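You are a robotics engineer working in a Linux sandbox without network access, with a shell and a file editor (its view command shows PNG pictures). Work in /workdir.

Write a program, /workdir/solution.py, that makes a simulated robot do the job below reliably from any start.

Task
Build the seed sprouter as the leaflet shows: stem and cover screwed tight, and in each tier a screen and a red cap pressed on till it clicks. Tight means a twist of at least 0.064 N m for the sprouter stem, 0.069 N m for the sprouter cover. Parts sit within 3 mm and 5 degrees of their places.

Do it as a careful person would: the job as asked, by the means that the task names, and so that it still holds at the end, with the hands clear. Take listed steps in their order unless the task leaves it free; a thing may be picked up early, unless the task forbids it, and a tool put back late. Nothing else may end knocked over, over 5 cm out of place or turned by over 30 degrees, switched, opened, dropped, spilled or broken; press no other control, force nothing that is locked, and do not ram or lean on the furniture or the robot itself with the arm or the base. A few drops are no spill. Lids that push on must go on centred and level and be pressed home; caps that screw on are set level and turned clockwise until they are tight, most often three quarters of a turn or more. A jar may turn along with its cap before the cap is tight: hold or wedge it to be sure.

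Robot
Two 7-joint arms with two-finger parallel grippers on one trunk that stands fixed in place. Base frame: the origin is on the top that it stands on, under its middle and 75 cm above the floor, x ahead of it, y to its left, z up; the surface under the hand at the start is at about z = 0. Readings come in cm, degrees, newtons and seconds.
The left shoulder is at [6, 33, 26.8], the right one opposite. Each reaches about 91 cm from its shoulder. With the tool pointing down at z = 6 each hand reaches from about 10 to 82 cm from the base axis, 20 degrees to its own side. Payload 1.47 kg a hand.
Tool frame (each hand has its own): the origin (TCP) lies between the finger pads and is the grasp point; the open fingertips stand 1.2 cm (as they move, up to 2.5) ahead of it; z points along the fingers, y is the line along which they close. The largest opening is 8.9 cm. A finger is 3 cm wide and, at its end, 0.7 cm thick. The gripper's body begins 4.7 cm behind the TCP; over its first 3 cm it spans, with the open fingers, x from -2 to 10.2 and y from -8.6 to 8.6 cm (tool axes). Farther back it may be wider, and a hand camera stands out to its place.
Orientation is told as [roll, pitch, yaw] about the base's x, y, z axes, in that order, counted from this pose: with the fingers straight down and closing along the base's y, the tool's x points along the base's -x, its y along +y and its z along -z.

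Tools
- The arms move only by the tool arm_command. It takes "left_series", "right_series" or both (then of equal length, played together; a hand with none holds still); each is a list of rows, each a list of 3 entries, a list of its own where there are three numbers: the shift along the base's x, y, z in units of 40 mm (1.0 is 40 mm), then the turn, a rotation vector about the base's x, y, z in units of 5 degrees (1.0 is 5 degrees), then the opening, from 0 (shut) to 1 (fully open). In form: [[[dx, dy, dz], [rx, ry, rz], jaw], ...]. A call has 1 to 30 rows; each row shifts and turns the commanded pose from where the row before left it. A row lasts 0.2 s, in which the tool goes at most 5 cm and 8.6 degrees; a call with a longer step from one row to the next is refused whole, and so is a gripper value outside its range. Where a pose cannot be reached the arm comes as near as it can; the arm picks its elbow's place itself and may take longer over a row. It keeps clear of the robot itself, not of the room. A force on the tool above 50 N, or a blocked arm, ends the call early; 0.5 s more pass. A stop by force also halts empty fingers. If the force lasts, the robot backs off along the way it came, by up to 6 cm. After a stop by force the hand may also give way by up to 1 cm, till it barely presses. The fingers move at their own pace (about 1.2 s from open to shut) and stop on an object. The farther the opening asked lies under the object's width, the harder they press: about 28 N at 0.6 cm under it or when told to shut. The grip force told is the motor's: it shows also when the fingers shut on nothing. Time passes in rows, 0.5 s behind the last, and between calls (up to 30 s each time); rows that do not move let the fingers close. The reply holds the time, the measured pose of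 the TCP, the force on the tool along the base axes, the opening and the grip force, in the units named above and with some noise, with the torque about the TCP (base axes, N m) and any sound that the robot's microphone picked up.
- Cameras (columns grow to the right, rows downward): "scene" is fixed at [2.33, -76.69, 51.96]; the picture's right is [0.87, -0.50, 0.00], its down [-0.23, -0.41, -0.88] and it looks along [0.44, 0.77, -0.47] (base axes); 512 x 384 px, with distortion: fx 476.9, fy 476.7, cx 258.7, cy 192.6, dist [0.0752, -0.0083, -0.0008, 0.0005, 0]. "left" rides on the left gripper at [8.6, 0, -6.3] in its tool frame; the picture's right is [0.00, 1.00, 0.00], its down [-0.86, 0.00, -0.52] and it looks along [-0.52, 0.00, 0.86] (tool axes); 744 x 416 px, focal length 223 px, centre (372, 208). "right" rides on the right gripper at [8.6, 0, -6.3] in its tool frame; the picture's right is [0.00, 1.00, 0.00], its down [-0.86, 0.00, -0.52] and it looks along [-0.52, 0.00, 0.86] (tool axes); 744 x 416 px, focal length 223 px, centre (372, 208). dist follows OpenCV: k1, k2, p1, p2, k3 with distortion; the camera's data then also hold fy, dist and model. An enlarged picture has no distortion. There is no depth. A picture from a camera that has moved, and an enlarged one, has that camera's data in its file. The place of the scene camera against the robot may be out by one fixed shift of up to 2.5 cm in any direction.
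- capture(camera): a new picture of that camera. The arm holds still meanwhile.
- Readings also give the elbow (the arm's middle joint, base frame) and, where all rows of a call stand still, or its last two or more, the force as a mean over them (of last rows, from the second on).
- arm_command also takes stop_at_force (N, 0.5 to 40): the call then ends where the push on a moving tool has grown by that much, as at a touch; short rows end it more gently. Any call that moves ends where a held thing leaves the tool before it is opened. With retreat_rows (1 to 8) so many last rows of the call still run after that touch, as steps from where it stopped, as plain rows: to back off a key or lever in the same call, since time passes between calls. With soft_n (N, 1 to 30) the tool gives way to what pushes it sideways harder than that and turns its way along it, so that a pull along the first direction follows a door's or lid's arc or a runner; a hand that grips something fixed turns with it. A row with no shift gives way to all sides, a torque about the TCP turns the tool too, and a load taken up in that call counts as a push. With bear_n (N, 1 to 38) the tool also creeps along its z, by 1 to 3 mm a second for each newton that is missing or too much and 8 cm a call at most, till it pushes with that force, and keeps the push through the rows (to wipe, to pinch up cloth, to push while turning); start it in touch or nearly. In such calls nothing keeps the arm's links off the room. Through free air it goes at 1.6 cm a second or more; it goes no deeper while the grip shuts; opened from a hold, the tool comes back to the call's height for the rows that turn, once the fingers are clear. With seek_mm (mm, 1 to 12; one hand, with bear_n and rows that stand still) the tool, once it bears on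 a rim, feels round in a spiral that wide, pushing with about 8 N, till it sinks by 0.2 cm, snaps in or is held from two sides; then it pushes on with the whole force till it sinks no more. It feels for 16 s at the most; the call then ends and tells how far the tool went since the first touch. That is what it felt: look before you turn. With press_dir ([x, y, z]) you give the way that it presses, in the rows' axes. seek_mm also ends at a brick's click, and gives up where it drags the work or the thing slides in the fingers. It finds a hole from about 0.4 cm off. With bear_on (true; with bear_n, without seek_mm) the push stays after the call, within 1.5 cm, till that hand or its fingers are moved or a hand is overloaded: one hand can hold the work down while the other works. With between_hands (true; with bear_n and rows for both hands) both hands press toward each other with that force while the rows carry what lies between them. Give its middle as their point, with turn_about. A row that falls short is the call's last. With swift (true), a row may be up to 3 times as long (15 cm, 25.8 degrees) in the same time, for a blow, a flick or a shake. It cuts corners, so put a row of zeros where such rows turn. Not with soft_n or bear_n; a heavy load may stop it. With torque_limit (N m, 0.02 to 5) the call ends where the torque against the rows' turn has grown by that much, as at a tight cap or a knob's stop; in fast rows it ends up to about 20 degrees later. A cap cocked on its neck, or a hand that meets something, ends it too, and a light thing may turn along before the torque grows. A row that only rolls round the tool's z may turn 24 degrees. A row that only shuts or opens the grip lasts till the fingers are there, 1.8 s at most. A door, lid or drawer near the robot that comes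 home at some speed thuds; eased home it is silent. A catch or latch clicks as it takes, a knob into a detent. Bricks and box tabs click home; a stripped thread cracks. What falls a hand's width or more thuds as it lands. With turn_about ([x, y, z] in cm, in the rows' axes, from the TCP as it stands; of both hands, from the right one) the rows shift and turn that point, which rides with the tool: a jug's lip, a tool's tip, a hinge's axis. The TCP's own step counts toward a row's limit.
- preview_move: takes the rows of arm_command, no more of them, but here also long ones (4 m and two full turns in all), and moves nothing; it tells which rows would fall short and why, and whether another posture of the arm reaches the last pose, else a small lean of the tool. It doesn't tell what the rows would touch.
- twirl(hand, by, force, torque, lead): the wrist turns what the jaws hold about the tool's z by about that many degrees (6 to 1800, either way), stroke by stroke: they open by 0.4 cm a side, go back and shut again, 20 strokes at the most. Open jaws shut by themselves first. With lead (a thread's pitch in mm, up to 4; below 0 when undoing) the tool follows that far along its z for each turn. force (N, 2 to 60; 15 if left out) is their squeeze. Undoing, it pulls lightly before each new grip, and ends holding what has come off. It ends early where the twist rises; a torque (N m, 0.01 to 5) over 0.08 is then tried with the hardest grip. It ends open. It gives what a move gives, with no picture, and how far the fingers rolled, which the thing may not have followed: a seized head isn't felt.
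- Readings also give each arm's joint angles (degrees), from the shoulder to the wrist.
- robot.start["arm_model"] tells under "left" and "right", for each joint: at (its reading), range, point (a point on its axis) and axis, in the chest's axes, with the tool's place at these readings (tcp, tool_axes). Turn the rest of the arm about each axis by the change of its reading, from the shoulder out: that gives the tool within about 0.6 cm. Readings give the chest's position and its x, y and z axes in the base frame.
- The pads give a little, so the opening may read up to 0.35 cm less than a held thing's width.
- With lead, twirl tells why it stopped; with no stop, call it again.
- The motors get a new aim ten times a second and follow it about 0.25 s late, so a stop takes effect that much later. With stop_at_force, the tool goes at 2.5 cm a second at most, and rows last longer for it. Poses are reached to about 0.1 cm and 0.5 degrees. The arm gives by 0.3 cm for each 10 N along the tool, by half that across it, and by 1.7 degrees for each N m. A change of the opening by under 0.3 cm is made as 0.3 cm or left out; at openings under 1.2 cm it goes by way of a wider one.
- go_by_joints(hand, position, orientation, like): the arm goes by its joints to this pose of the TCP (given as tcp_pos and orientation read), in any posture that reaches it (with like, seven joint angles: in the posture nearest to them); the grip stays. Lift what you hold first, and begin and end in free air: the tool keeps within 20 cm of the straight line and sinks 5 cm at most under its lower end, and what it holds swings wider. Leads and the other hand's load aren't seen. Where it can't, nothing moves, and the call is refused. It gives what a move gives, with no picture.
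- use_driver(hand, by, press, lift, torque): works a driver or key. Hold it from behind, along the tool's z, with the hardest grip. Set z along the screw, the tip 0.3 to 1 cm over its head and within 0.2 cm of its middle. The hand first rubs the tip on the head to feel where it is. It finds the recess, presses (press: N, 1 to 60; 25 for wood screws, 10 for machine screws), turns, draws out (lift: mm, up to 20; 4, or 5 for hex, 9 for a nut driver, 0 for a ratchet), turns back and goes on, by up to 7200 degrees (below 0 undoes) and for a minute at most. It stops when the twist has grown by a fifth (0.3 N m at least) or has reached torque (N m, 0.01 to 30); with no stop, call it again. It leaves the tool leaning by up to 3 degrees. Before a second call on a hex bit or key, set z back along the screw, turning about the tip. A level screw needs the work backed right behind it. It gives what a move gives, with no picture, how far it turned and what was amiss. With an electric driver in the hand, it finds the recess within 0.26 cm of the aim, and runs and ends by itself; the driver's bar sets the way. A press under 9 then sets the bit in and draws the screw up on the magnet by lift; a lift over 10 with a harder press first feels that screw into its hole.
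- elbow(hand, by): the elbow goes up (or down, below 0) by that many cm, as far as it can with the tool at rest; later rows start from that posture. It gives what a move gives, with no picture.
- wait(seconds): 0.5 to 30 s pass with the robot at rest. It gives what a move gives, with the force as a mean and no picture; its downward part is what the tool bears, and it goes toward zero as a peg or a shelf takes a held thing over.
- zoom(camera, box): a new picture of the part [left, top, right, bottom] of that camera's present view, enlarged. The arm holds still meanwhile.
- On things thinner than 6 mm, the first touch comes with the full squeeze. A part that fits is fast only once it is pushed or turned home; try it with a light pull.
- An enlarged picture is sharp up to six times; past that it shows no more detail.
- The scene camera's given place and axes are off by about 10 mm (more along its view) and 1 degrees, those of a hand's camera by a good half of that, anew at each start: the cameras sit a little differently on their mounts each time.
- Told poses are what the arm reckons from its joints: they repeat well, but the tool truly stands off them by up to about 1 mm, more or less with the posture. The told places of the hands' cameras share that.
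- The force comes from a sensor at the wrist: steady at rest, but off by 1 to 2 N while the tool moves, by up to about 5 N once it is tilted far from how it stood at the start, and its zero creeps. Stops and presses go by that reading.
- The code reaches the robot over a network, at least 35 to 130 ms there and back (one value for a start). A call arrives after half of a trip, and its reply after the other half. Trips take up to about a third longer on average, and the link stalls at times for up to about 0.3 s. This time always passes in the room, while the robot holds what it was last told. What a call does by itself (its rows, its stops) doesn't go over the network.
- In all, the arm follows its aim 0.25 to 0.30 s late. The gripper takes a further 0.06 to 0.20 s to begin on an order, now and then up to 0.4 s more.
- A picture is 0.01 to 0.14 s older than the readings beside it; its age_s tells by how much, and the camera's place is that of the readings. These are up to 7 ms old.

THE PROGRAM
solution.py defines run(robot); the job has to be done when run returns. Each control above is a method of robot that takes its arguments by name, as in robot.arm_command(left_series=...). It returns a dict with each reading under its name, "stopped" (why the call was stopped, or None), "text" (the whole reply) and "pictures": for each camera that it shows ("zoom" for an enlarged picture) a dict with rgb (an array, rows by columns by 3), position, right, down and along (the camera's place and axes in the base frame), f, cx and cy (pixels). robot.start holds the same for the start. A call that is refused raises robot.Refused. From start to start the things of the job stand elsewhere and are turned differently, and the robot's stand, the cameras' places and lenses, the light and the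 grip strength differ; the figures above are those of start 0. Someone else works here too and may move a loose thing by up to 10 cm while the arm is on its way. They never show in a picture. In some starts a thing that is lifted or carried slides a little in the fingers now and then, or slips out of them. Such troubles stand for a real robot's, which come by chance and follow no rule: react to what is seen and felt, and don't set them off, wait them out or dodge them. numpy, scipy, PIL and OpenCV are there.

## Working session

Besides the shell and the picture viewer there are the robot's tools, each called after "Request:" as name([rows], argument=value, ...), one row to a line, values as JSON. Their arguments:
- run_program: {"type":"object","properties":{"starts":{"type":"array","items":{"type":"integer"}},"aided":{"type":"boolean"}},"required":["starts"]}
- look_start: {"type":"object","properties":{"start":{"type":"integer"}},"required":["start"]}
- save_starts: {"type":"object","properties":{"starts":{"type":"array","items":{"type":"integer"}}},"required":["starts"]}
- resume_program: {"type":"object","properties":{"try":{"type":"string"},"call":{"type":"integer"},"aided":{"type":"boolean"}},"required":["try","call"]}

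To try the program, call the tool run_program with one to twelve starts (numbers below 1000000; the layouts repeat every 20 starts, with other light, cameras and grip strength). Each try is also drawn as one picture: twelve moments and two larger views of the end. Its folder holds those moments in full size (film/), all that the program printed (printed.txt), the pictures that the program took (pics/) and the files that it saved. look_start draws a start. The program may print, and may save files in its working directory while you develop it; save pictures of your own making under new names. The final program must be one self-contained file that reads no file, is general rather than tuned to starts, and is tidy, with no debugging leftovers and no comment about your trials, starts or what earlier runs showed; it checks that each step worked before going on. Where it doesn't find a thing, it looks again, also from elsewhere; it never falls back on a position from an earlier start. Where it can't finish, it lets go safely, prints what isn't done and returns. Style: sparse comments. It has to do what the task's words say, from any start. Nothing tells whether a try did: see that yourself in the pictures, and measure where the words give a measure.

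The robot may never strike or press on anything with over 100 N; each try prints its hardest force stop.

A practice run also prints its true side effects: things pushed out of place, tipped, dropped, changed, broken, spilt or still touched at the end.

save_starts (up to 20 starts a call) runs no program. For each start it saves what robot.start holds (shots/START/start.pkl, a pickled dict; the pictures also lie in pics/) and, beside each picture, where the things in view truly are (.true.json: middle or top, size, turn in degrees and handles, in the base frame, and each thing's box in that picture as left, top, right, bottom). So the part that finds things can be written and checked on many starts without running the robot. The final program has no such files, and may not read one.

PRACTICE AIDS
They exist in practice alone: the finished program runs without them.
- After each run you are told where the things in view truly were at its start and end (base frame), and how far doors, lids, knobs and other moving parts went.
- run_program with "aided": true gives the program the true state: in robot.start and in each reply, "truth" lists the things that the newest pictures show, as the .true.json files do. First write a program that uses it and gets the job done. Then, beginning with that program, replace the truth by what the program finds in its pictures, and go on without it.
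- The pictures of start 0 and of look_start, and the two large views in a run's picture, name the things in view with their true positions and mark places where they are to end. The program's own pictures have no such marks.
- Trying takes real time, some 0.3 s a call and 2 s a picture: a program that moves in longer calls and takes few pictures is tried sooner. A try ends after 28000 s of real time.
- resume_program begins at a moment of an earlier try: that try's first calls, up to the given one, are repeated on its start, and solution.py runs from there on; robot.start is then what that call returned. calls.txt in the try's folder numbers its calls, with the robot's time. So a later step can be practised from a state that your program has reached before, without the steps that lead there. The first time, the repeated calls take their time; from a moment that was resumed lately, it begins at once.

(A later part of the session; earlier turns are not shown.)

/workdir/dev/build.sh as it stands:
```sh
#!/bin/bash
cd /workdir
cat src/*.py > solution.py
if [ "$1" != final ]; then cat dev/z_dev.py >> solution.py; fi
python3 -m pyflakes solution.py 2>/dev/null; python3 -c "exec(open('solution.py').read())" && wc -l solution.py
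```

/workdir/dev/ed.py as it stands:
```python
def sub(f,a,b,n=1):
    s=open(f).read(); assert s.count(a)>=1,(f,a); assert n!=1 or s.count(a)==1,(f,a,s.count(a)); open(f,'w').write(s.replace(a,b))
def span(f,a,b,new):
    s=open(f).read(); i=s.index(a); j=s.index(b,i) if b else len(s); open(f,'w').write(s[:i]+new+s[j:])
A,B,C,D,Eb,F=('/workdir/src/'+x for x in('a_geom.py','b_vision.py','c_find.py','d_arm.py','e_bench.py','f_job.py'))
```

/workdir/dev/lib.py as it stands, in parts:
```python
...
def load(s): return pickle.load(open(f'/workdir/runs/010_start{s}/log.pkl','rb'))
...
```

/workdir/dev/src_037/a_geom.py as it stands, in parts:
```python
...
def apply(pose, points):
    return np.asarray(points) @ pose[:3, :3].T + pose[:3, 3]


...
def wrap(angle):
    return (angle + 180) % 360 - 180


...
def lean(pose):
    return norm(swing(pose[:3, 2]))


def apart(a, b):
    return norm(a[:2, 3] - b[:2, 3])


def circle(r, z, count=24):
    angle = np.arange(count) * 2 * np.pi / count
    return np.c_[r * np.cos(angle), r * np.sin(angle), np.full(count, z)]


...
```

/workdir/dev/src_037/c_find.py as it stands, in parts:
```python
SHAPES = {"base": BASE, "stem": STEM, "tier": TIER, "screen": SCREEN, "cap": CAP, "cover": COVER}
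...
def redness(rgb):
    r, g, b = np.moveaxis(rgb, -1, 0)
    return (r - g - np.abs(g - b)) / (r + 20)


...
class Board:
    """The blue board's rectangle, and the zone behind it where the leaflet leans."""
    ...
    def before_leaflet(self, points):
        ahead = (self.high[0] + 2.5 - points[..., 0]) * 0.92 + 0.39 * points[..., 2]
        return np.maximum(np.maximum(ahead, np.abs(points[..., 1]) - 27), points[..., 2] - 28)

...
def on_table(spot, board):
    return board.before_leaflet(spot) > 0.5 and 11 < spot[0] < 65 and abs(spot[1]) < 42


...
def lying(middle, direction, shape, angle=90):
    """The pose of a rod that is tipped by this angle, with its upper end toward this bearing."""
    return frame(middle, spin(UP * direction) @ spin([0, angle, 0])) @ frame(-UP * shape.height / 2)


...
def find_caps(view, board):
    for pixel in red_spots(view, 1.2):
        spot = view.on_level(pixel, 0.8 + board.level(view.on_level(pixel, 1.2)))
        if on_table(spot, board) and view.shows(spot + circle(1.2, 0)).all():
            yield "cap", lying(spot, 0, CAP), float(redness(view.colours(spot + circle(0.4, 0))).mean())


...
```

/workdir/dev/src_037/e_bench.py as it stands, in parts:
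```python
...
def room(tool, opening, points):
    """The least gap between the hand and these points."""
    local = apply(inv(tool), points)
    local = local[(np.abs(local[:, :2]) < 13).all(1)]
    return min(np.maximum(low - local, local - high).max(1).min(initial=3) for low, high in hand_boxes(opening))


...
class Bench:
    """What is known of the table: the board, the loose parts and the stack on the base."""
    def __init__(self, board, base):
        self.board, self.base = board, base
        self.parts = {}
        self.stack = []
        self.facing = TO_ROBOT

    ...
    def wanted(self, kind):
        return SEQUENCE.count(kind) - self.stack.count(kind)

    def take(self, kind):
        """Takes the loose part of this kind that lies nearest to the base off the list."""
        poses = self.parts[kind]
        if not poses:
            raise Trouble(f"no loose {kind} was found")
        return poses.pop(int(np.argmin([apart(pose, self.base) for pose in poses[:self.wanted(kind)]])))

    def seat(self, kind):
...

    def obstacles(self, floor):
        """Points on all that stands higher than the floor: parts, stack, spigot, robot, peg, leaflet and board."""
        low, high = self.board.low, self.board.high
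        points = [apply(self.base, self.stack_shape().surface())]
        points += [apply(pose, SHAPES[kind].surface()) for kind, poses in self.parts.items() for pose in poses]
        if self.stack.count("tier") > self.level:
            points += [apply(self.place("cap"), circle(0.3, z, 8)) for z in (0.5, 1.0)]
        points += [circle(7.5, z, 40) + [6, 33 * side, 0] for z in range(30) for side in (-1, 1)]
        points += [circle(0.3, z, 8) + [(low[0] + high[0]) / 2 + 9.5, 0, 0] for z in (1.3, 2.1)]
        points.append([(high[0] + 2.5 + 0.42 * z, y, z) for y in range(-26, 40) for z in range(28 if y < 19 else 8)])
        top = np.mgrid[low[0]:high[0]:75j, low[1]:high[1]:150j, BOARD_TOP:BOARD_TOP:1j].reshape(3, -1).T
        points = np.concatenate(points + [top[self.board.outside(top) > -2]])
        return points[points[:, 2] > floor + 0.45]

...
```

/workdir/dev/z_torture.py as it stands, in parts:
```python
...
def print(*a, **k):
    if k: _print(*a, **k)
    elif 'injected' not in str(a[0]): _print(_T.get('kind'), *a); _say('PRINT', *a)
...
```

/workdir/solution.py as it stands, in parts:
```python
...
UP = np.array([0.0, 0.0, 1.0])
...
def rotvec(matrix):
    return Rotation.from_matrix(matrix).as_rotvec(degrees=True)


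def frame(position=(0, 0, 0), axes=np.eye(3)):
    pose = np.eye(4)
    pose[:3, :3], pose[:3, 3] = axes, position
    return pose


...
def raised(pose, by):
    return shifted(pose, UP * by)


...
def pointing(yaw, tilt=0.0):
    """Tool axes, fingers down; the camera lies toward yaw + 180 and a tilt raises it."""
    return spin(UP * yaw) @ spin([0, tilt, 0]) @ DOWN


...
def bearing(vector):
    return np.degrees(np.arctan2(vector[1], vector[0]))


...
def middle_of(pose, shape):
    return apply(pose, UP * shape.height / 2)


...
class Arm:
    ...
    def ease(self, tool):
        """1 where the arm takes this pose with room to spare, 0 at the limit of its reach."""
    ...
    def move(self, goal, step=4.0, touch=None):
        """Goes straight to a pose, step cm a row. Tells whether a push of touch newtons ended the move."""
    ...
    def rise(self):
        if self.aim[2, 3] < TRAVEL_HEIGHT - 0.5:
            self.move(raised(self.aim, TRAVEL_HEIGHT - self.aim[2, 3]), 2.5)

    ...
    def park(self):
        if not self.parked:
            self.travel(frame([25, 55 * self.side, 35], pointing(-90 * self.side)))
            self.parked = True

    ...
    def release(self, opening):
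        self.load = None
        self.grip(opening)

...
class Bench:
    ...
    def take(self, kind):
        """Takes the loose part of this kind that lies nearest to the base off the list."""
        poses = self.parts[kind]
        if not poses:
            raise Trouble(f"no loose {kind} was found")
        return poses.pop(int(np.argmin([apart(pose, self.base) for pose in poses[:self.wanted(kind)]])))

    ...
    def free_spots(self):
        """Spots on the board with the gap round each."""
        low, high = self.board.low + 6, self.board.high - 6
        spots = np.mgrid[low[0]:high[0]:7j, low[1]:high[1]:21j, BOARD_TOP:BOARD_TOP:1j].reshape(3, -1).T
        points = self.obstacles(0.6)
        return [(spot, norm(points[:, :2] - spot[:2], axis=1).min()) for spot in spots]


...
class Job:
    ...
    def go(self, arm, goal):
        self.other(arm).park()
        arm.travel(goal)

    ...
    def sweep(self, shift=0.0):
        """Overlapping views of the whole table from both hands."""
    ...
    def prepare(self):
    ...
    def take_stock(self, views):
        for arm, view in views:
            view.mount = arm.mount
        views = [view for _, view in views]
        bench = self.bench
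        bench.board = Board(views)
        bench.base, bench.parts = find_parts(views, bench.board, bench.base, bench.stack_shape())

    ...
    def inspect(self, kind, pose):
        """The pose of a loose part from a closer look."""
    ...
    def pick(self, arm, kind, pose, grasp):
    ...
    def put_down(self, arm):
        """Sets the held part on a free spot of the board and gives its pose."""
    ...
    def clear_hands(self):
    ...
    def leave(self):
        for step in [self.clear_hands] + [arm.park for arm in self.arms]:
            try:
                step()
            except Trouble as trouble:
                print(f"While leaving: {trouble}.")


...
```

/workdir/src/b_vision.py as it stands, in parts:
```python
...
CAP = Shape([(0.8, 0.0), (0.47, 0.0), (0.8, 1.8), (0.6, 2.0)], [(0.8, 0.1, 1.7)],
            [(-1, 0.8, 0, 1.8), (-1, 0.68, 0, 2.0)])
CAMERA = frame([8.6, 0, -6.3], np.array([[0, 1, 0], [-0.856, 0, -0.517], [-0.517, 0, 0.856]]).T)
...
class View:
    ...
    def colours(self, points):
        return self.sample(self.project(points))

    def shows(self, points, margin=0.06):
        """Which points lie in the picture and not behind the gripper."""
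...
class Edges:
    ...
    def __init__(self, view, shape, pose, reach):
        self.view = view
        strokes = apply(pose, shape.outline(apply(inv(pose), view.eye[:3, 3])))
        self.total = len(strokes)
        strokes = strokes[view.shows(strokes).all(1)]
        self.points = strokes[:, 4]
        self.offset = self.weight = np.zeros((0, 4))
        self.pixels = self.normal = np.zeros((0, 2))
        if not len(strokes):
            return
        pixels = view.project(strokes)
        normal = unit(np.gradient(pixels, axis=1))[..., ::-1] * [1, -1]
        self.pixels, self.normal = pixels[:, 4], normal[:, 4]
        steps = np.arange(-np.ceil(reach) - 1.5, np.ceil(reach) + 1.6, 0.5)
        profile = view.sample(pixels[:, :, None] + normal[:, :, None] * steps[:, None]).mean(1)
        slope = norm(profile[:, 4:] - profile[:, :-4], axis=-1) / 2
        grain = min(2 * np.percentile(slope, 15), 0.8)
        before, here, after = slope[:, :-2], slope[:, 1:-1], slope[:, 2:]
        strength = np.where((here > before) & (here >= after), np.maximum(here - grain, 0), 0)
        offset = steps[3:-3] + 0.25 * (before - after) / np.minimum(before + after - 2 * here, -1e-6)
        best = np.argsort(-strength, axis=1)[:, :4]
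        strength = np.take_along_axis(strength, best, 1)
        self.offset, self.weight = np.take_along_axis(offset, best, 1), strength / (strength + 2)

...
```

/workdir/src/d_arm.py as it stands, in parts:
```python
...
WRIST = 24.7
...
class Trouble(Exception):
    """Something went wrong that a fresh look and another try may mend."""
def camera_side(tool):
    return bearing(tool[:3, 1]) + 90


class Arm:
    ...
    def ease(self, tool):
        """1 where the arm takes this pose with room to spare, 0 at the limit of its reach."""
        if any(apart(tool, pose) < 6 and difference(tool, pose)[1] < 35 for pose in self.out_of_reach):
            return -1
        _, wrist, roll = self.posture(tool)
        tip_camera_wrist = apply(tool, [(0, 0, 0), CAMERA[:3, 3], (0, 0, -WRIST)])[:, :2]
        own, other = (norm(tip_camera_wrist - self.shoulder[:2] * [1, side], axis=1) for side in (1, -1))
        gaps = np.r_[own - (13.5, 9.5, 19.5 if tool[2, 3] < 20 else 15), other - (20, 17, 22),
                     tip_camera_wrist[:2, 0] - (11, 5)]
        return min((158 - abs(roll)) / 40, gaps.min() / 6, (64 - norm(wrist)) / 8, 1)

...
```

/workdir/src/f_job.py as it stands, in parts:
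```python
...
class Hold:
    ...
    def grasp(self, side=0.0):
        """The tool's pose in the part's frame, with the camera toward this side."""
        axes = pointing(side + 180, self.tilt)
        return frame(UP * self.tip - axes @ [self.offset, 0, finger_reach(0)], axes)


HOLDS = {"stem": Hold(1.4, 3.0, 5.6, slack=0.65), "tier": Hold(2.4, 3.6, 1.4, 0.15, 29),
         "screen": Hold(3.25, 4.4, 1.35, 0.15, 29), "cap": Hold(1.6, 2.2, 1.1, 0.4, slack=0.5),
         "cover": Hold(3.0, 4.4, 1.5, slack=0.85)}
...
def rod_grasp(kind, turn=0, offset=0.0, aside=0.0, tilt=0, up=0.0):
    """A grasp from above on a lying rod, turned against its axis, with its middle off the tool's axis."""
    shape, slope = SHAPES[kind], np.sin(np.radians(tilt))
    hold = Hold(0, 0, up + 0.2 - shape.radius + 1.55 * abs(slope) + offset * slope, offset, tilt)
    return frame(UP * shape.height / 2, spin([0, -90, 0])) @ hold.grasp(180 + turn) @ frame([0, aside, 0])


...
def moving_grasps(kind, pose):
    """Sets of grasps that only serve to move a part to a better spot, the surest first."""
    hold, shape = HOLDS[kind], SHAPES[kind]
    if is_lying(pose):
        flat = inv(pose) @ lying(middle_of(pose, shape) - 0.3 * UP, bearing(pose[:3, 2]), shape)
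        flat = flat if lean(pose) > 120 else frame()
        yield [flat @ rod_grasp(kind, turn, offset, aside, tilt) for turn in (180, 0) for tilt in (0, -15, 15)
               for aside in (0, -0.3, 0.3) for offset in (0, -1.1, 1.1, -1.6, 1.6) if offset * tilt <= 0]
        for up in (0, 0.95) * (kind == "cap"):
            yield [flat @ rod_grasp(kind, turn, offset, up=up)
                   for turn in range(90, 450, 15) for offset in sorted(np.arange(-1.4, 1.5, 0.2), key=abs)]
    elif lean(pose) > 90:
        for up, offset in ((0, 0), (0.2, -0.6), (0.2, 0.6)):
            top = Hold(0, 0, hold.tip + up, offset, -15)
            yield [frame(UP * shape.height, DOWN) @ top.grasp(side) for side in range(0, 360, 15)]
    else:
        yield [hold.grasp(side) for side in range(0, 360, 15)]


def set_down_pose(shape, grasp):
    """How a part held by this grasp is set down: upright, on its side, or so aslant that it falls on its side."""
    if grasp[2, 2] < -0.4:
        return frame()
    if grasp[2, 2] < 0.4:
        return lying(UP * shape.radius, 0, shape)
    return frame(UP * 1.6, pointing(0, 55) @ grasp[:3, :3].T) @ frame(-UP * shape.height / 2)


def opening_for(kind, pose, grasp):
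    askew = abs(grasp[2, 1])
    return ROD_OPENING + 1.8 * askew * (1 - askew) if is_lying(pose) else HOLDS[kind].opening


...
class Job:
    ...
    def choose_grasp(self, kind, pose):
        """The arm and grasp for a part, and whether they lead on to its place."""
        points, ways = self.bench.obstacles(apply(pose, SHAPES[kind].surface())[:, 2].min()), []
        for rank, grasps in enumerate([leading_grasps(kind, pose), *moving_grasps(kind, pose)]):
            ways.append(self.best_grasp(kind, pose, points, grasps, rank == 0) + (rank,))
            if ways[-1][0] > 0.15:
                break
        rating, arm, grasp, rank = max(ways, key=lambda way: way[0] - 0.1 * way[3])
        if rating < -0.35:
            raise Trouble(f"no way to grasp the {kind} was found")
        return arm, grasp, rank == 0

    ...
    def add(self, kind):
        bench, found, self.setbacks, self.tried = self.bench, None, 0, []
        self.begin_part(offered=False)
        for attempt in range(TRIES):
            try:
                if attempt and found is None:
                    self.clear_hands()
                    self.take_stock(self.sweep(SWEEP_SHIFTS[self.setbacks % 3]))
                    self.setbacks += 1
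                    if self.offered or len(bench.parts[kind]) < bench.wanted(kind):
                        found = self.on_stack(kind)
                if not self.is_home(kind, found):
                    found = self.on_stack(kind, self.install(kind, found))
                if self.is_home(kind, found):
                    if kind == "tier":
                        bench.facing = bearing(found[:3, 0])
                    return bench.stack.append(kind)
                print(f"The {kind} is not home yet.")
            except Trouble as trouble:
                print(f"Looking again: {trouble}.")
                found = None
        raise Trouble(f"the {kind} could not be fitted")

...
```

View /tmp/v/a.png

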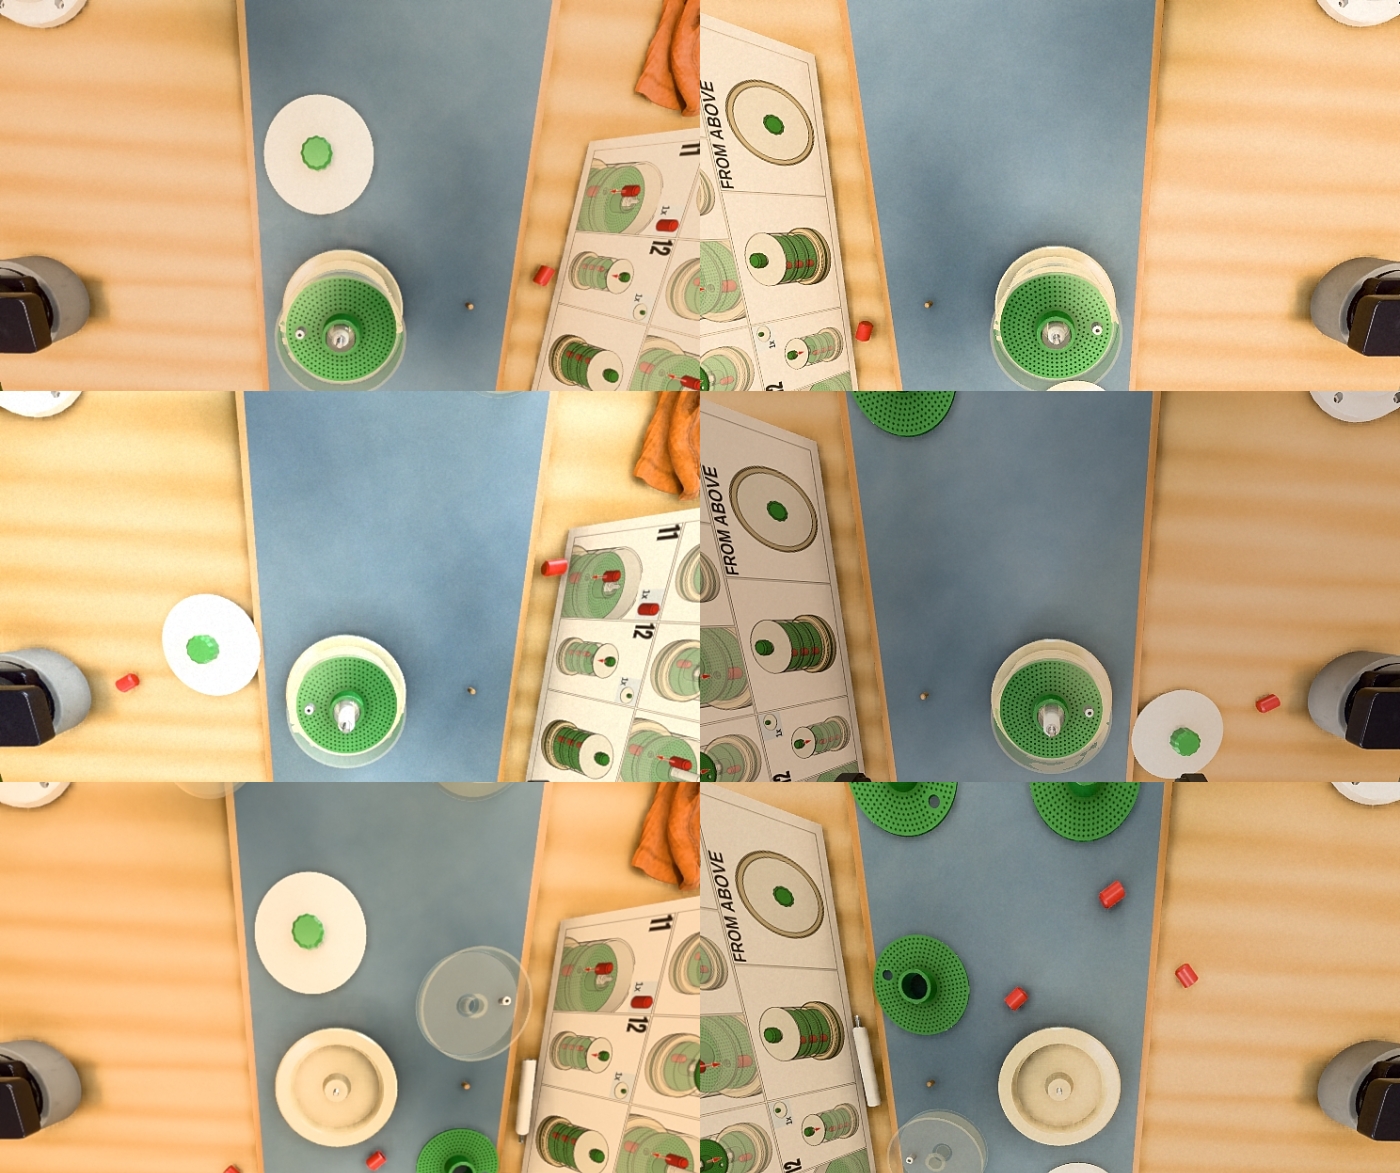

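```bash
cd /workdir && cat > /tmp/t2.py <<'E'
import json,glob,numpy as np
seen={}
for f in sorted(glob.glob('shots/*/**/*.true.json',recursive=True)):
    s=f.split('/')[1]
    d=json.load(open(f)); d=d if isinstance(d,list) else d.get('things',d)
    for t in d:
        if 'leaflet' in t['name']: seen[s]=(t['centre'],t['size'],t['yaw'])
for s in sorted(seen,key=int): print(s,seen[s])
E
python3 /tmp/t2.py | head -60; ls shots/0 shots/0/* | head; grep -n "force on the tool\|50 N" runs/044_start225/dev.txt | cut -c1-260| head; ls runs/044_start225; cat dev/plan.py | head -40
```

```text
0 ([68.9, -4.2, 13.3], [42.0, 19.3, 26.5], -93.0)
1 ([67.5, -4.0, 13.3], [42.0, 19.3, 26.5], -90.0)
2 ([67.5, -4.0, 13.3], [42.0, 19.3, 26.5], -90.0)
3 ([67.5, -4.0, 13.3], [42.0, 19.3, 26.5], -90.0)
4 ([63.8, -4.0, 13.3], [42.0, 19.3, 26.5], -90.0)
5 ([67.5, -4.0, 13.3], [42.0, 19.3, 26.5], -90.0)
6 ([69.3, -4.5, 13.3], [42.0, 19.3, 26.5], -93.0)
7 ([67.5, -4.0, 13.3], [42.0, 19.3, 26.5], -90.0)
8 ([62.5, -4.0, 13.3], [42.0, 19.3, 26.5], -90.0)
9 ([68.8, -4.1, 13.3], [42.0, 19.3, 26.5], -92.0)
10 ([68.2, -4.4, 13.3], [42.0, 19.3, 26.5], -88.0)
11 ([69.7, -4.3, 13.3], [42.0, 19.3, 26.5], -93.0)
12 ([70.7, -4.2, 13.3], [42.0, 19.3, 26.5], -93.0)
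13 ([67.5, -4.0, 13.3], [42.0, 19.3, 26.5], -90.0)
14 ([67.3, -4.2, 13.3], [42.0, 19.3, 26.5], -89.0)
15 ([67.6, -4.3, 13.3], [42.0, 19.3, 26.5], -90.0)
16 ([67.5, -4.0, 13.3], [42.0, 19.3, 26.5], -90.0)
17 ([67.5, -4.0, 13.3], [42.0, 19.3, 26.5], -90.0)
18 ([67.5, -4.0, 13.3], [42.0, 19.3, 26.5], -90.0)
19 ([68.5, -4.1, 13.3], [42.0, 19.3, 26.5], -93.0)
64 ([63.8, -4.0, 13.3], [42.0, 19.3, 26.5], -90.0)
65 ([67.5, -4.0, 13.3], [42.0, 19.3, 26.5], -90.0)
100 ([68.9, -4.2, 13.3], [42.0, 19.3, 26.5], -93.0)
101 ([67.5, -4.0, 13.3], [42.0, 19.3, 26.5], -90.0)
102 ([67.5, -4.0, 13.3], [42.0, 19.3, 26.5], -90.0)
103 ([67.5, -4.0, 13.3], [42.0, 19.3, 26.5], -90.0)
114 ([67.3, -4.2, 13.3], [42.0, 19.3, 26.5], -89.0)
115 ([67.6, -4.3, 13.3], [42.0, 19.3, 26.5], -90.0)
116 ([67.5, -4.0, 13.3], [42.0, 19.3, 26.5], -90.0)
117 ([67.5, -4.0, 13.3], [42.0, 19.3, 26.5], -90.0)
118 ([67.5, -4.0, 13.3], [42.0, 19.3, 26.5], -90.0)
119 ([68.5, -4.1, 13.3], [42.0, 19.3, 26.5], -93.0)
200 ([68.9, -4.2, 13.3], [42.0, 19.3, 26.5], -93.0)
201 ([67.5, -4.0, 13.3], [42.0, 19.3, 26.5], -90.0)
202 ([67.5, -4.0, 13.3], [42.0, 19.3, 26.5], -90.0)
203 ([67.5, -4.0, 13.3], [42.0, 19.3, 26.5], -90.0)
204 ([63.8, -4.0, 13.3], [42.0, 19.3, 26.5], -90.0)
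205 ([67.5, -4.0, 13.3], [42.0, 19.3, 26.5], -90.0)
206 ([69.3, -4.5, 13.3], [42.0, 19.3, 26.5], -93.0)
207 ([67.5, -4.0, 13.3], [42.0, 19.3, 26.5], -90.0)
208 ([62.5, -4.0, 13.3], [42.0, 19.3, 26.5], -90.0)
209 ([68.8, -4.1, 13.3], [42.0, 19.3, 26.5], -92.0)
210 ([68.2, -4.4, 13.3], [42.0, 19.3, 26.5], -88.0)
211 ([69.7, -4.3, 13.3], [42.0, 19.3, 26.5], -93.0)
212 ([70.7, -4.2, 13.3], [42.0, 19.3, 26.5], -93.0)
213 ([67.5, -4.0, 13.3], [42.0, 19.3, 26.5], -90.0)
214 ([67.3, -4.2, 13.3], [42.0, 19.3, 26.5], -89.0)
215 ([67.6, -4.3, 13.3], [42.0, 19.3, 26.5], -90.0)
shots/0/start.pkl

shots/0:
pics
start.pkl

shots/0/pics:
000_left.json
000_left.png
000_left.true.json
626: 571 1176.9   l arm_c 1  [56.21 14.36  4.02] [ 0.3 -0.1  6.8] F [-0.2  0.1  1.6] w 0.0 >> stopped in row 1 (left hand): the force on the tool passed its limit at 50 N (the readings are from after the stop); the commanded pose is now the measured one
calls.txt
dev.txt
film
film.png
log.pkl
pics
printed.txt
solution.py
import glob,pickle,time,json,sys
exec(''.join(open(f).read() for f in sorted(glob.glob('/workdir/src/*.py'))))
np.set_printoptions(precision=1,suppress=True)
N={"sprouter base":'base',"sprouter stem":'stem',"sprouter tier":'tier',"seed screen":'screen',"siphon cap":'cap',"sprouter cover":'cover'}
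class R: pass
def world(s):
    things=[]
    for f in glob.glob(f'/workdir/shots/{s}/pics/*.true.json'):
        for t in json.load(open(f))['things']:
            if not any(t['name']==u['name'] and norm(np.subtract(t['centre'],u['centre']))<1 for u in things): things.append(t)
    bx=[t for t in things if t['name']=='sprouter base'][0]['centre'][0]
    b=Board.__new__(Board); b.low=np.array([bx-10,-38.]); b.high=np.array([bx+20,38.])
    be=Bench(b,frame([bx,0,.9])); be.parts={k:[] for k in HOLDS}
    for t in things:
        k=N.get(t['name'])
        if k in HOLDS:
            c=np.array(t['centre'])
            be.parts[k].append(lying(c,t['yaw']+90,CAP) if k=='cap' else frame(c-UP*SHAPES[k].height/2,spin(UP*(t['yaw']-90))))
    return be
for s in range(20):
    r=R(); r.start=pickle.load(open(f'/workdir/shots/{s}/start.pkl','rb')); j=Job(r); j.bench=be=world(s); out=[]; t0=time.time()
    j.inspect=lambda k,p:p; j.hand_over=lambda a:a
    def pick(arm,kind,pose,grasp):
        opening=opening_for(kind,pose,grasp)
        t=pose@grasp; pts=be.obstacles(pose[2,3] if kind!='cap' else middle_of(pose,CAP)[2]-.8); arm.load=kind,grasp; arm.aim=t
        o=f"{kind[:2]}{arm.name[0].upper()} e{arm.ease(t):.1f} r{room(t,opening,pts):.1f}"
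        if kind in('tier','screen'): o+=f" p{arm.ease(be.place(kind)@grasp):.1f} s{wrap(camera_side(grasp)):.0f}"
        out.append(o)
    j.pick=pick; j.go=lambda *a:None
    for a in j.arms:
        a.move=lambda *a,**k:False; a.rise=lambda:None; a.grip=lambda o:1.6
    pd=j.put_down
    def put(arm):
        p=pd(arm); out.append(f"PUT{p[:2,3]}"); return p
    j.put_down=put
    for kind in SEQUENCE:
        try:
            if be.parts[kind]:
                j.fetch(kind,be.take(kind))
            else: out.append('none')
```

```bash
cd /workdir && cp -r src dev/src_044 && cat src/*.py > solution.py && cat >> solution.py <<'E'

def run(robot):
    job = Job(robot)
    arm = job.arms[1]
    job.arms[0].park()
    out = open("dev.txt", "w")
    for x, y in ((6.5, -4), (8, 0), (10, 1), (7.8, -10.4), (4, -10), (4, -16), (8, -18), (10, -22), (12.9, -27.9), (16, -33), (8, 10), (8, 16), (12.9, 27.9), (68, -28), (74, -28), (40, -48)):
        row = []
        for side, tilt in ((0, 0), (90, 0), (-90, 0), (180, 45), (135, 45), (-135, 45), (90, 45), (-90, 45), (0, 45)):
            axes = pointing(side + 180, tilt)
            tool = frame(np.array([x, y, 0.3 + 1.55 * np.sin(np.radians(tilt))]) - 2.5 * axes[:, 2], axes)
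            res = []
            for goal in (raised(tool, 23 - tool[2, 3]), tool):
                a = arm.aim
                rows = [[((goal - a)[:3, 3] / 4).tolist(), (rotvec(goal[:3, :3] @ a[:3, :3].T) / 5).tolist(), 0.3]]
                try:
                    t = robot.preview_move(right_series=rows)["text"]
                except robot.Refused as e:
                    t = "REF " + str(e)
                print(x, y, side, tilt, round(goal[2, 3]), "ease %.2f" % arm.ease(goal), t.replace("\n", " | "), file=out)
    out.close()
E
python3 -c "exec(open('solution.py').read())"
```

```text
(no output)
```

Request:
run_program(starts=[1])

```text
start 1: the program ran to its end; ended at 39 s after 289 calls; force stops 0; side effects: none; picture: runs/045_start1/film.png
truly, at the start (base frame, cm): sprouter tier middle [49.6, 11.3, 2.4], turned 109.0 degrees; seed screen middle [49.9, -15.4, 2.0], turned -172.0 degrees; sprouter tier middle [54.5, 26.4, 2.4], turned -99.0 degrees; seed screen middle [47.5, -28.5, 2.0], turned -90.0 degrees; sprouter tier middle [28.0, 29.9, 2.4], turned 124.0 degrees; seed screen middle [33.2, -18.5, 2.0], turned -135.0 degrees; sprouter stem middle [49.5, 0.0, 6.0], turned -90.0 degrees; siphon cap middle [22.2, -23.7, 0.8], turned 96.0 degrees; siphon cap middle [20.9, -2.8, 0.8], turned -172.0 degrees; siphon cap middle [57.7, -28.8, 0.8], turned 44.0 degrees; sprouter cover middle [32.5, 15.5, 2.5], turned -90.0 degrees; sprouter leaflet middle [67.5, -4.0, 13.3], turned -90.0 degrees; sprouter work board middle [40.0, 0.0, 1.1], turned -90.0 degrees; sprouter base middle [35.0, 0.0, 3.0], turned -90.0 degrees; orange t-shirt middle [73.6, 29.3, 3.2], its own corners (two of the hem, then the upper outer ends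) [[75.0, 21.1, 0.2], [73.2, 27.9, 0.2], [83.9, 33.9, 0.1], [66.1, 23.6, 0.1]], the middle of its top edge [76.1, 37.0, 0.6], 19% lying open
truly, at the end (base frame, cm): sprouter tier middle [49.6, 11.3, 2.4], turned 109.0 degrees; seed screen middle [49.9, -15.4, 2.0], turned -172.0 degrees; sprouter tier middle [54.5, 26.4, 2.4], turned -99.0 degrees; seed screen middle [47.5, -28.5, 2.0], turned -90.0 degrees; sprouter tier middle [28.0, 29.9, 2.4], turned 124.0 degrees; seed screen middle [33.2, -18.5, 2.0], turned -135.0 degrees; sprouter stem middle [49.5, 0.0, 6.0], turned -90.0 degrees; siphon cap middle [22.2, -23.7, 0.8], turned 96.0 degrees; siphon cap middle [20.9, -2.8, 0.8], turned -172.0 degrees; siphon cap middle [57.7, -28.8, 0.8], turned 44.0 degrees; sprouter cover middle [32.5, 15.5, 2.5], turned -90.0 degrees; sprouter leaflet middle [67.5, -4.0, 13.3], turned -90.0 degrees; sprouter work board middle [40.0, 0.0, 1.1], turned -90.0 degrees; sprouter base middle [35.0, 0.0, 3.0], turned -90.0 degrees
```

```bash
cd /workdir && sed -n '1,4p' runs/045_start1/dev.txt | cut -c1-420; python3 - <<'E'
import re,collections
L=open('runs/045_start1/dev.txt').read().splitlines()
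c=collections.Counter(re.sub(r'-?[\d.]+','N',l.split(' ',7)[7])[:230] for l in L)
for k,n in c.most_common(12): print(n,k)
E
```

```text
6.5 -4 0 0 23 ease -0.75 right hand would fall short: row 1 (row 1: joint 2, 7 at its end (1 is at the shoulder); short by 6.5 cm and 28.0 degrees; another posture of the arm reaches the last pose)
6.5 -4 0 0 3 ease -0.75 right hand would fall short: row 1 (row 1: joint 2, 7 at its end (1 is at the shoulder); short by 16.8 cm and 63.0 degrees; no clear posture reaches the last pose from here)
6.5 -4 90 0 23 ease -0.75 every row is in reach
6.5 -4 90 0 3 ease -0.75 right hand would fall short: row 1 (row 1: the arm would meet the robot's body; short by 3.7 cm and 7.0 degrees; no clear posture reaches the last pose from here)
105 every row is in reach
41 right hand would fall short: row N (row N: the arm would meet the robot's body; short by N cm and N degrees; no clear posture reaches the last pose from here)
26 right hand would fall short: row N (row N: the arm would meet the robot's body; short by N cm and N degrees; no clear posture reaches the last pose from here; it does with the tool turned by [N, N, N] degrees about the base axes)
24 right hand would fall short: row N (row N: joint N at its end (N is at the shoulder); short by N cm and N degrees; another posture of the arm reaches the last pose)
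14 right hand would fall short: row N (row N: joint N, N at its end (N is at the shoulder); short by N cm and N degrees; another posture of the arm reaches the last pose)
13 right hand would fall short: row N (row N: the arm would meet the other arm; short by N cm and N degrees; no clear posture reaches the last pose from here)
12 right hand would fall short: row N (row N: the arm would meet the other arm; short by N cm and N degrees; no clear posture reaches the last pose from here; it does with the tool turned by [N, N, N] degrees about the base axes)
10 right hand would fall short: row N (row N: joint N, N at its end (N is at the shoulder); short by N cm and N degrees; no clear posture reaches the last pose from here)
10 right hand would fall short: row N (row N: the arm would meet the robot's body; short by N cm and N degrees; another posture of the arm reaches the last pose)
10 right hand would fall short: row N (row N: the arm is stretched; short by N cm and N degrees; no clear posture reaches the last pose from here)
8 right hand would fall short: row N (row N: joint N at its end (N is at the shoulder); short by N cm and N degrees; no clear posture reaches the last pose from here)
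6 right hand would fall short: row N (row N: joint N, N at its end (N is at the shoulder); short by N cm and N degrees; no clear posture reaches the last pose from here; it does with the tool turned by [N, N, N] degrees about the ba
```

```bash
cd /workdir && python3 - <<'E'
import re,collections
L=open('runs/045_start1/dev.txt').read().splitlines()
def code(t):
    if 'every row' in t: return 'Y'
    if 'another posture' in t: return 'p'
    if 'other arm' in t: return 'o'
    if 'body' in t: return 'b'
    if 'stretched' in t: return 's'
    return 'j'
print(' '*12,*[f'{s:>12}' for s in ('0/0','90/0','-90/0','180/45','135/45','-135/45','90/45','-90/45','0/45')])
for i in range(0,len(L),18):
    w=L[i].split()
    print(f'{w[0]:>5} {w[1]:>6}',*[f"{code(L[i+k])+code(L[i+k+1])+' '+L[i+k+1].split()[6]:>12}" for k in range(0,18,2)])
E
```

```text
                      0/0         90/0        -90/0       180/45       135/45      -135/45        90/45       -90/45         0/45
  6.5     -4     pj -0.75     Yb -0.75     Yb -0.75     YY -0.46     YY -0.54     Yb -0.54     pb -1.62     Yb -0.75     bb -1.04
    8      0     pp -0.50     Yb -0.50     Yb -0.50     YY -0.21     YY -0.29     YY -0.29     pb -0.93     ob -1.35     bb -0.79
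   10      1     pp -0.17     Yb -0.17     Yb -0.38      YY 0.13      YY 0.04      YY 0.04     Yb -0.70     oo -1.44     bb -0.46
  7.8  -10.4     pp -0.53     YY -0.53     YY -0.53     YY -0.24     Yp -0.33     YY -0.32     pb -2.62     Yb -0.53     pb -0.83
    4    -10     pj -1.17     YY -1.17     YY -1.17     YY -0.87     Yp -0.96     Yb -0.96     pb -2.54     Yb -1.17     pb -1.46
    4    -16     pp -1.17     Yp -1.17     Yb -1.17     YY -0.87     bb -1.24     YY -0.96     bb -2.75     YY -1.17     pY -1.46
    8    -18     pj -0.73     Yp -0.73     bj -0.73     YY -0.21     bb -0.64     YY -0.29     bb -2.47     YY -0.50     pb -0.79
   10    -22     jj -1.30     Yj -1.30     bb -1.30     Yb -0.18     bb -0.41     YY -0.31     bj -1.72     YY -0.36     bb -0.46
 12.9  -27.9     jj -1.82     bj -1.82     bj -1.82     Yb -0.57     bb -0.75     YY -0.53     bb -0.97     bb -0.63     bj -1.05
   16    -33     jj -1.58     bj -1.58     bj -1.58     YY -0.55     Yb -0.36     Yb -0.36     bb -0.56     bb -0.56     bj -1.71
    8     10     pp -0.50     oY -0.50     YY -0.50     YY -0.21     YY -0.29     oY -0.63     Yb -0.50     oo -2.96     oj -0.79
    8     16     jj -0.82     oo -1.40     oo -0.82     oY -0.43     YY -0.29     ob -1.01     YY -0.50     oo -3.17     op -0.79
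 12.9   27.9     jj -2.24     oo -2.24     oo -2.24     ob -1.66     oY -1.61     ss -1.83     ob -1.71     ss -2.08     jo -2.13
   68    -28      pp 0.22      YY 0.22      pp 0.22     ss -2.20     ss -1.54     jj -1.76      YY 0.01     pp -0.36      pp 1.00
   74    -28     pp -0.52     YY -0.52     pp -0.52     ss -2.95     ss -2.29     jj -2.49     YY -0.72     jp -1.06      pp 1.00
   40    -48      pp 1.00      YY 1.00      pp 1.00     YY -0.16     YY -0.20      Yp 0.62      YY 0.57      pp 1.00      pp 0.26
```

```bash
cd /workdir && cat > /tmp/e1.py <<'E'
exec(open('dev/ed.py').read())
sub(B,"        self.total = len(strokes)\n","")
sub(C,'''        if on_table(spot, board) and view.shows(spot + circle(1.2, 0)).all():
            yield "cap", lying(spot, 0, CAP), float(redness(view.colours(spot + circle(0.4, 0))).mean())
''','''        in_reach = board.before_leaflet(spot) > -2.3 and 3 < spot[0] < 72 and abs(spot[1]) < 50
        if in_reach and view.shows(spot + circle(1.2, 0)).all():
            red = float(redness(view.colours(spot + circle(0.4, 0))).mean())
            yield "cap", lying(spot, 0, CAP), red if on_table(spot, board) else 0.1 * red
''')
sub(D,'''        tip_camera_wrist = apply(tool, [(0, 0, 0), CAMERA[:3, 3], (0, 0, -WRIST)])[:, :2]
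        own, other = (norm(tip_camera_wrist - self.shoulder[:2] * [1, side], axis=1) for side in (1, -1))
        gaps = np.r_[own - (13.5, 9.5, 19.5 if tool[2, 3] < 20 else 15), other - (20, 17, 22),
                     tip_camera_wrist[:2, 0] - (11, 5)]
''','''        palm_camera_wrist = apply(tool, [(0, 0, -5), CAMERA[:3, 3], (0, 0, -WRIST)])[:, :2]
        own, other = (norm(palm_camera_wrist - self.shoulder[:2] * [1, side], axis=1) for side in (1, -1))
        gaps = np.r_[own - (13.5, 9.5, 19.5 if tool[2, 3] < 20 else 15), other - (20, 17, 22),
                     palm_camera_wrist[:2, 0] - (11, 5)]
''')
sub(Eb,'''        self.stack = []
''','''        self.stack, self.taken = [], []
''')
sub(Eb,'''        """Takes the loose part of this kind that lies nearest to the base off the list."""
        poses = self.parts[kind]
        if not poses:
            raise Trouble(f"no loose {kind} was found")
        return poses.pop(int(np.argmin([apart(pose, self.base) for pose in poses[:self.wanted(kind)]])))
''','''        """Takes the loose part nearest to the base off the list. Spots that were tried twice come last."""
        poses = self.parts[kind]
        if not poses:
            raise Trouble(f"no loose {kind} was found")
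        poses.sort(key=lambda pose: sum(apart(pose, old) < 1.5 for old in self.taken) // 2)
        self.taken.append(poses.pop(int(np.argmin([apart(pose, self.base) for pose in poses[:self.wanted(kind)]]))))
        return self.taken[-1]
''')
sub(Eb,'''    def obstacles(self, floor):
        """Points on all that stands higher than the floor: parts, stack, spigot, robot, peg, leaflet and board."""
''','''    def obstacles(self, floor, part=np.zeros((0, 3))):
        """Points on all that stands higher than the floor: parts, stack, spigot, robot, peg, leaflet and board.

        The leaflet and the things beside it are taken to stand behind the part with these points.
        """
''')
sub(Eb,'''        points.append([(high[0] + 2.5 + 0.42 * z, y, z) for y in range(-26, 40) for z in range(28 if y < 19 else 8)])
''','''        for right, left, height in ((-26, 19, 28), (19, 40, 8)):
            before = part[(part[:, 1] > right + 2) & (part[:, 1] < left - 3)]
            foot = np.max(before @ [1, 0, -0.42], initial=high[0] + 2.5)
            points.append([(foot + 0.42 * z, y, z) for y in range(right, left) for z in range(height)])
''')
sub(F,'''        for up in (0, 0.95) * (kind == "cap"):
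            yield [flat @ rod_grasp(kind, turn, offset, up=up)
                   for turn in range(90, 450, 15) for offset in sorted(np.arange(-1.4, 1.5, 0.2), key=abs)]
''','''        turns = range(90, 450, 15) if kind == "cap" else (0, 180)
        offsets = sorted(np.arange(-1.4, 1.5, 0.2), key=abs)
        yield [flat @ rod_grasp(kind, turn, offset) for turn in turns for offset in offsets]
        # The corners of slanted fingers reach into gaps.
        yield [flat @ rod_grasp(kind, turn, offset, aside, 45)
               for turn in turns for aside in (0, -0.3, 0.3) for offset in (-1.55, -1.2, -0.8, -0.4)]
        if kind == "cap":
            yield [flat @ rod_grasp(kind, turn, offset, up=0.95)
                   for turn in turns if abs(turn % 180 - 90) <= 45 for offset in offsets]
''')
sub(F,'''    if grasp[2, 2] < -0.4:
        return frame()
    if grasp[2, 2] < 0.4:
''','''    if grasp[2, 2] < -0.8:
        return frame()
    if grasp[2, 2] < 0.8:
''')
sub(F,'''        points, ways = self.bench.obstacles(apply(pose, SHAPES[kind].surface())[:, 2].min()), []
''','''        surface = apply(pose, SHAPES[kind].surface())
        points, ways = self.bench.obstacles(surface[:, 2].min(), surface), []
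''')
sub(F,'''        bench, found, self.setbacks, self.tried = self.bench, None, 0, []
''','''        bench, found = self.bench, None
        self.setbacks, self.tried, bench.taken = 0, [], []
''')
E
python3 /tmp/e1.py && dev/build.sh && cat > /tmp/t3.py <<'E'
import glob,pickle,time,json,sys
exec(''.join(open(f).read() for f in sorted(glob.glob('/workdir/src/*.py'))))
np.set_printoptions(precision=2,suppress=True)
class R: pass
r=R(); r.start=pickle.load(open('/workdir/shots/1/start.pkl','rb')); j=Job(r)
b=Board.__new__(Board); b.low=np.array([25,-38.]); b.high=np.array([55,38.])
j.bench=be=Bench(b,frame([35,0,.9])); be.parts={k:[] for k in HOLDS}; be.stack=['stem','tier','screen']
def t(kind,x,y,d):
    pose=lying([x,y,SHAPES[kind].radius],d,SHAPES[kind]); t0=time.time()
    surface=apply(pose,SHAPES[kind].surface()); pts=be.obstacles(0,surface)
    try:
        arm,g,on=j.choose_grasp(kind,pose); tool=pose@g
        tip=apply(tool,[(-1.55,0,2.5),(1.55,0,2.5)])
        print(kind,x,y,d,arm.name,'on' if on else '  ','tilt %.0f side %.0f'%(180-lean(tool),wrap(camera_side(tool))),'ease %.2f room %.2f'%(arm.ease(tool),room(tool,opening_for(kind,pose,g),pts)),'corners',tip[0],tip[1],'%.1fs'%(time.time()-t0))
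    except Trouble as e: print(kind,x,y,d,e)
for a in ((57.2,13.2,7),(56.6,0,0),(56.6,0,180),(56.1,0,0),(57,0,90),(57,0,-90),(55.85,5,90),(56.6,-10,45),(56.5,-10,120),(56.5,10,200),(57.8,3.4,68),(59,3,80),(58.5,25,30),(6.5,-4,30),(7.8,-10.4,100),(10,1.1,70),(12.9,-27.9,0),(12.9,-27.9,90),(67.4,-27.9,0),(67.4,-27.9,90),(24.1,5,90)): t('cap',*a)
for a in ((56.9,-2.3,90),(10,0,0),(10,0,90),(12,-10,45),(24.2,20,90)): t('stem',*a)
E
python3 /tmp/t3.py
```

```text
1667 solution.py
cap 57.2 13.2 7 left    tilt 45 side 7 ease 1.00 room 0.35 corners [56.43 12.8   0.2 ] [58.61 13.07  2.39] 0.6s
cap 56.6 0 0 left    tilt 45 side -0 ease 1.00 room 0.26 corners [56.07  0.    0.2 ] [58.26 -0.    2.39] 0.9s
cap 56.6 0 180 left    tilt 45 side -0 ease 1.00 room 0.26 corners [56.07  0.    0.2 ] [58.26 -0.    2.39] 0.9s
cap 56.1 0 0 left    tilt 45 side -0 ease 1.00 room 0.28 corners [56.1  0.   0.2] [58.29 -0.    2.39] 0.5s
cap 57 0 90 right    tilt 45 side -0 ease 1.00 room 0.27 corners [56.19  0.    0.2 ] [58.38 -0.    2.39] 0.5s
cap 57 0 -90 left    tilt 45 side 0 ease 1.00 room 0.27 corners [56.19  0.    0.2 ] [58.38 -0.    2.39] 0.5s
cap 55.85 5 90 left    tilt 0 side 180 ease 0.18 room 0.25 corners [57.4   5.    1.15] [54.3   5.    1.15] 0.8s
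cap 56.6 -10 45 right    tilt 45 side 0 ease 1.00 room 0.26 corners [ 56.07 -10.     0.2 ] [ 58.26 -10.     2.39] 0.5s
cap 56.5 -10 120 right    tilt 45 side 0 ease 1.00 room 0.20 corners [ 56.25 -10.     0.2 ] [ 58.44 -10.     2.39] 0.7s
cap 56.5 10 200 left    tilt 45 side 5 ease 1.00 room 0.16 corners [56.23 10.28  0.2 ] [58.41 10.47  2.39] 0.8s
cap 57.8 3.4 68 left    tilt 45 side -7 ease 1.00 room 0.30 corners [56.99  3.5   0.2 ] [59.17  3.23  2.39] 0.6s
cap 59 3 80 left    tilt 0 side -175 ease 0.33 room 0.72 corners [59.15  3.01  0.2 ] [56.06  2.74  0.2 ] 0.3s
cap 58.5 25 30 left    tilt 0 side 0 ease 1.00 room 0.84 corners [55.95 25.    0.2 ] [59.05 25.    0.2 ] 0.4s
cap 6.5 -4 30 right    tilt 45 side -180 ease 0.09 room 3.00 corners [ 7.31 -4.    0.2 ] [ 5.12 -4.    2.39] 1.1s
cap 7.8 -10.4 100 right    tilt 45 side 175 ease 0.30 room 3.00 corners [  8.64 -10.17   0.2 ] [ 6.45 -9.98  2.39] 0.9s
cap 10 1.1 70 left    tilt 45 side 175 ease 0.67 room 3.00 corners [10.84  1.33  0.2 ] [8.65 1.52 2.39] 0.9s
cap 12.9 -27.9 0 no way to grasp the cap was found
cap 12.9 -27.9 90 no way to grasp the cap was found
cap 67.4 -27.9 0 right    tilt 45 side 60 ease 1.00 room 0.89 corners [ 66.99 -28.6    0.2 ] [ 68.09 -26.71   2.39] 1.0s
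cap 67.4 -27.9 90 right    tilt 45 side 60 ease 1.00 room 0.89 corners [ 66.99 -28.6    0.2 ] [ 68.09 -26.71   2.39] 1.0s
cap 24.1 5 90 left    tilt 0 side 180 ease 0.93 room 0.75 corners [24.25  5.    0.2 ] [21.15  5.    0.2 ] 0.4s
stem 56.9 -2.3 90 no way to grasp the stem was found
stem 10 0 0 left    tilt 15 side -0 ease 0.16 room 3.00 corners [8.5 0.  1. ] [11.5 -0.   0.2] 0.1s
stem 10 0 90 left on tilt 0 side -90 ease -0.17 room 3.00 corners [10.    0.35  0.2 ] [10.   -2.75  0.2 ] 0.2s
stem 12 -10 45 right    tilt 15 side 45 ease 0.43 room 3.00 corners [ 11.15 -11.27   1.  ] [13.27 -9.15  0.2 ] 0.1s
stem 24.2 20 90 no way to grasp the stem was found
```

```bash
cd /workdir && cat > dev/z_gap.py <<'E'


def _body(robot):
    job = Job(robot)
    job.prepare()
    bench = job.bench
    hx = bench.board.high[0]
    TARGETS = {1: [(hx + 1.5, 10, 5), (hx + 1.7, -3, 90), (hx + 1.5, -10, 50), (7.5, -4, 30), (hx + 1.4, 3, 180), (67.4, -33, 0)],
               0: [(hx + 1.6, 12, 130), (hx + 3.0, 3, 80), (10, 1, 90), (hx + 1.5, -15, -90), (7.8, -10.4, 160), (hx + 1.5, 0, 200)]}
    key = int(abs(robot.start["right_tcp_pos"][0] - 38.86) > 0.01) if WHICH is None else WHICH
    pose = job.inspect("cap", bench.take("cap"))
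    for x, y, d in TARGETS[key]:
        try:
            arm, g, _ = job.choose_grasp("cap", pose)
            job.pick(arm, "cap", pose, g)
            spot = max(bench.free_spots(), key=lambda f: f[1])[0]
            mid = max([lying(spot + .8 * UP, d + k, CAP) for k in (0, 180)], key=lambda p: arm.ease(p @ g))
            job.go(arm, mid @ g); arm.move(raised(mid @ g, 1.5), 2.0); arm.move(raised(mid @ g, -.8), .15, 4); arm.release(3.2); arm.rise()
            pose = job.inspect("cap", mid)
            T = lying([x, y, 0.85], bearing(pose[:3, 2]), CAP)
            arm, g, _ = job.choose_grasp("cap", T)
            job.pick(arm, "cap", pose, g)
            w = arm.width
            job.go(arm, T @ g); arm.move(raised(T @ g, 1.5), 2.0, 7); arm.move(raised(T @ g, 0.1), .15, 4); arm.release(3.2); arm.rise()
            for k in range(3):
                try:
                    job.clear_hands()
                    job.take_stock(job.sweep())
                    caps = bench.parts["cap"]
                    pose = job.inspect("cap", caps.pop(int(np.argmin([apart(c, T) for c in caps]))))
                    arm, g, on = job.choose_grasp("cap", pose)
                    job.pick(arm, "cap", pose, g)
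                    print("ok", (round(x, 1), y, d), "n", len(caps), "at", middle_of(pose, CAP).round(1), round(bearing(pose[:3, 2])), "tilt", round(180 - lean(pose @ g)), "w", w, arm.width)
                    pose = job.inspect("cap", job.put_down(arm))
                    break
                except Trouble as t:
                    print("fail", (round(x, 1), y, d), t)
            else:
                pose = job.inspect("cap", bench.take("cap"))
        except Trouble as t:
            print("setup fail", (x, y, d), t)
            job.clear_hands(); job.take_stock(job.sweep()); pose = job.inspect("cap", bench.take("cap"))
    job.leave()
_run = _body
E
dev/build.sh && cat dev/z_gap.py >> solution.py && echo "WHICH = 1" >> solution.py && python3 -c "exec(open('solution.py').read())"
```

```text
1667 solution.py
```

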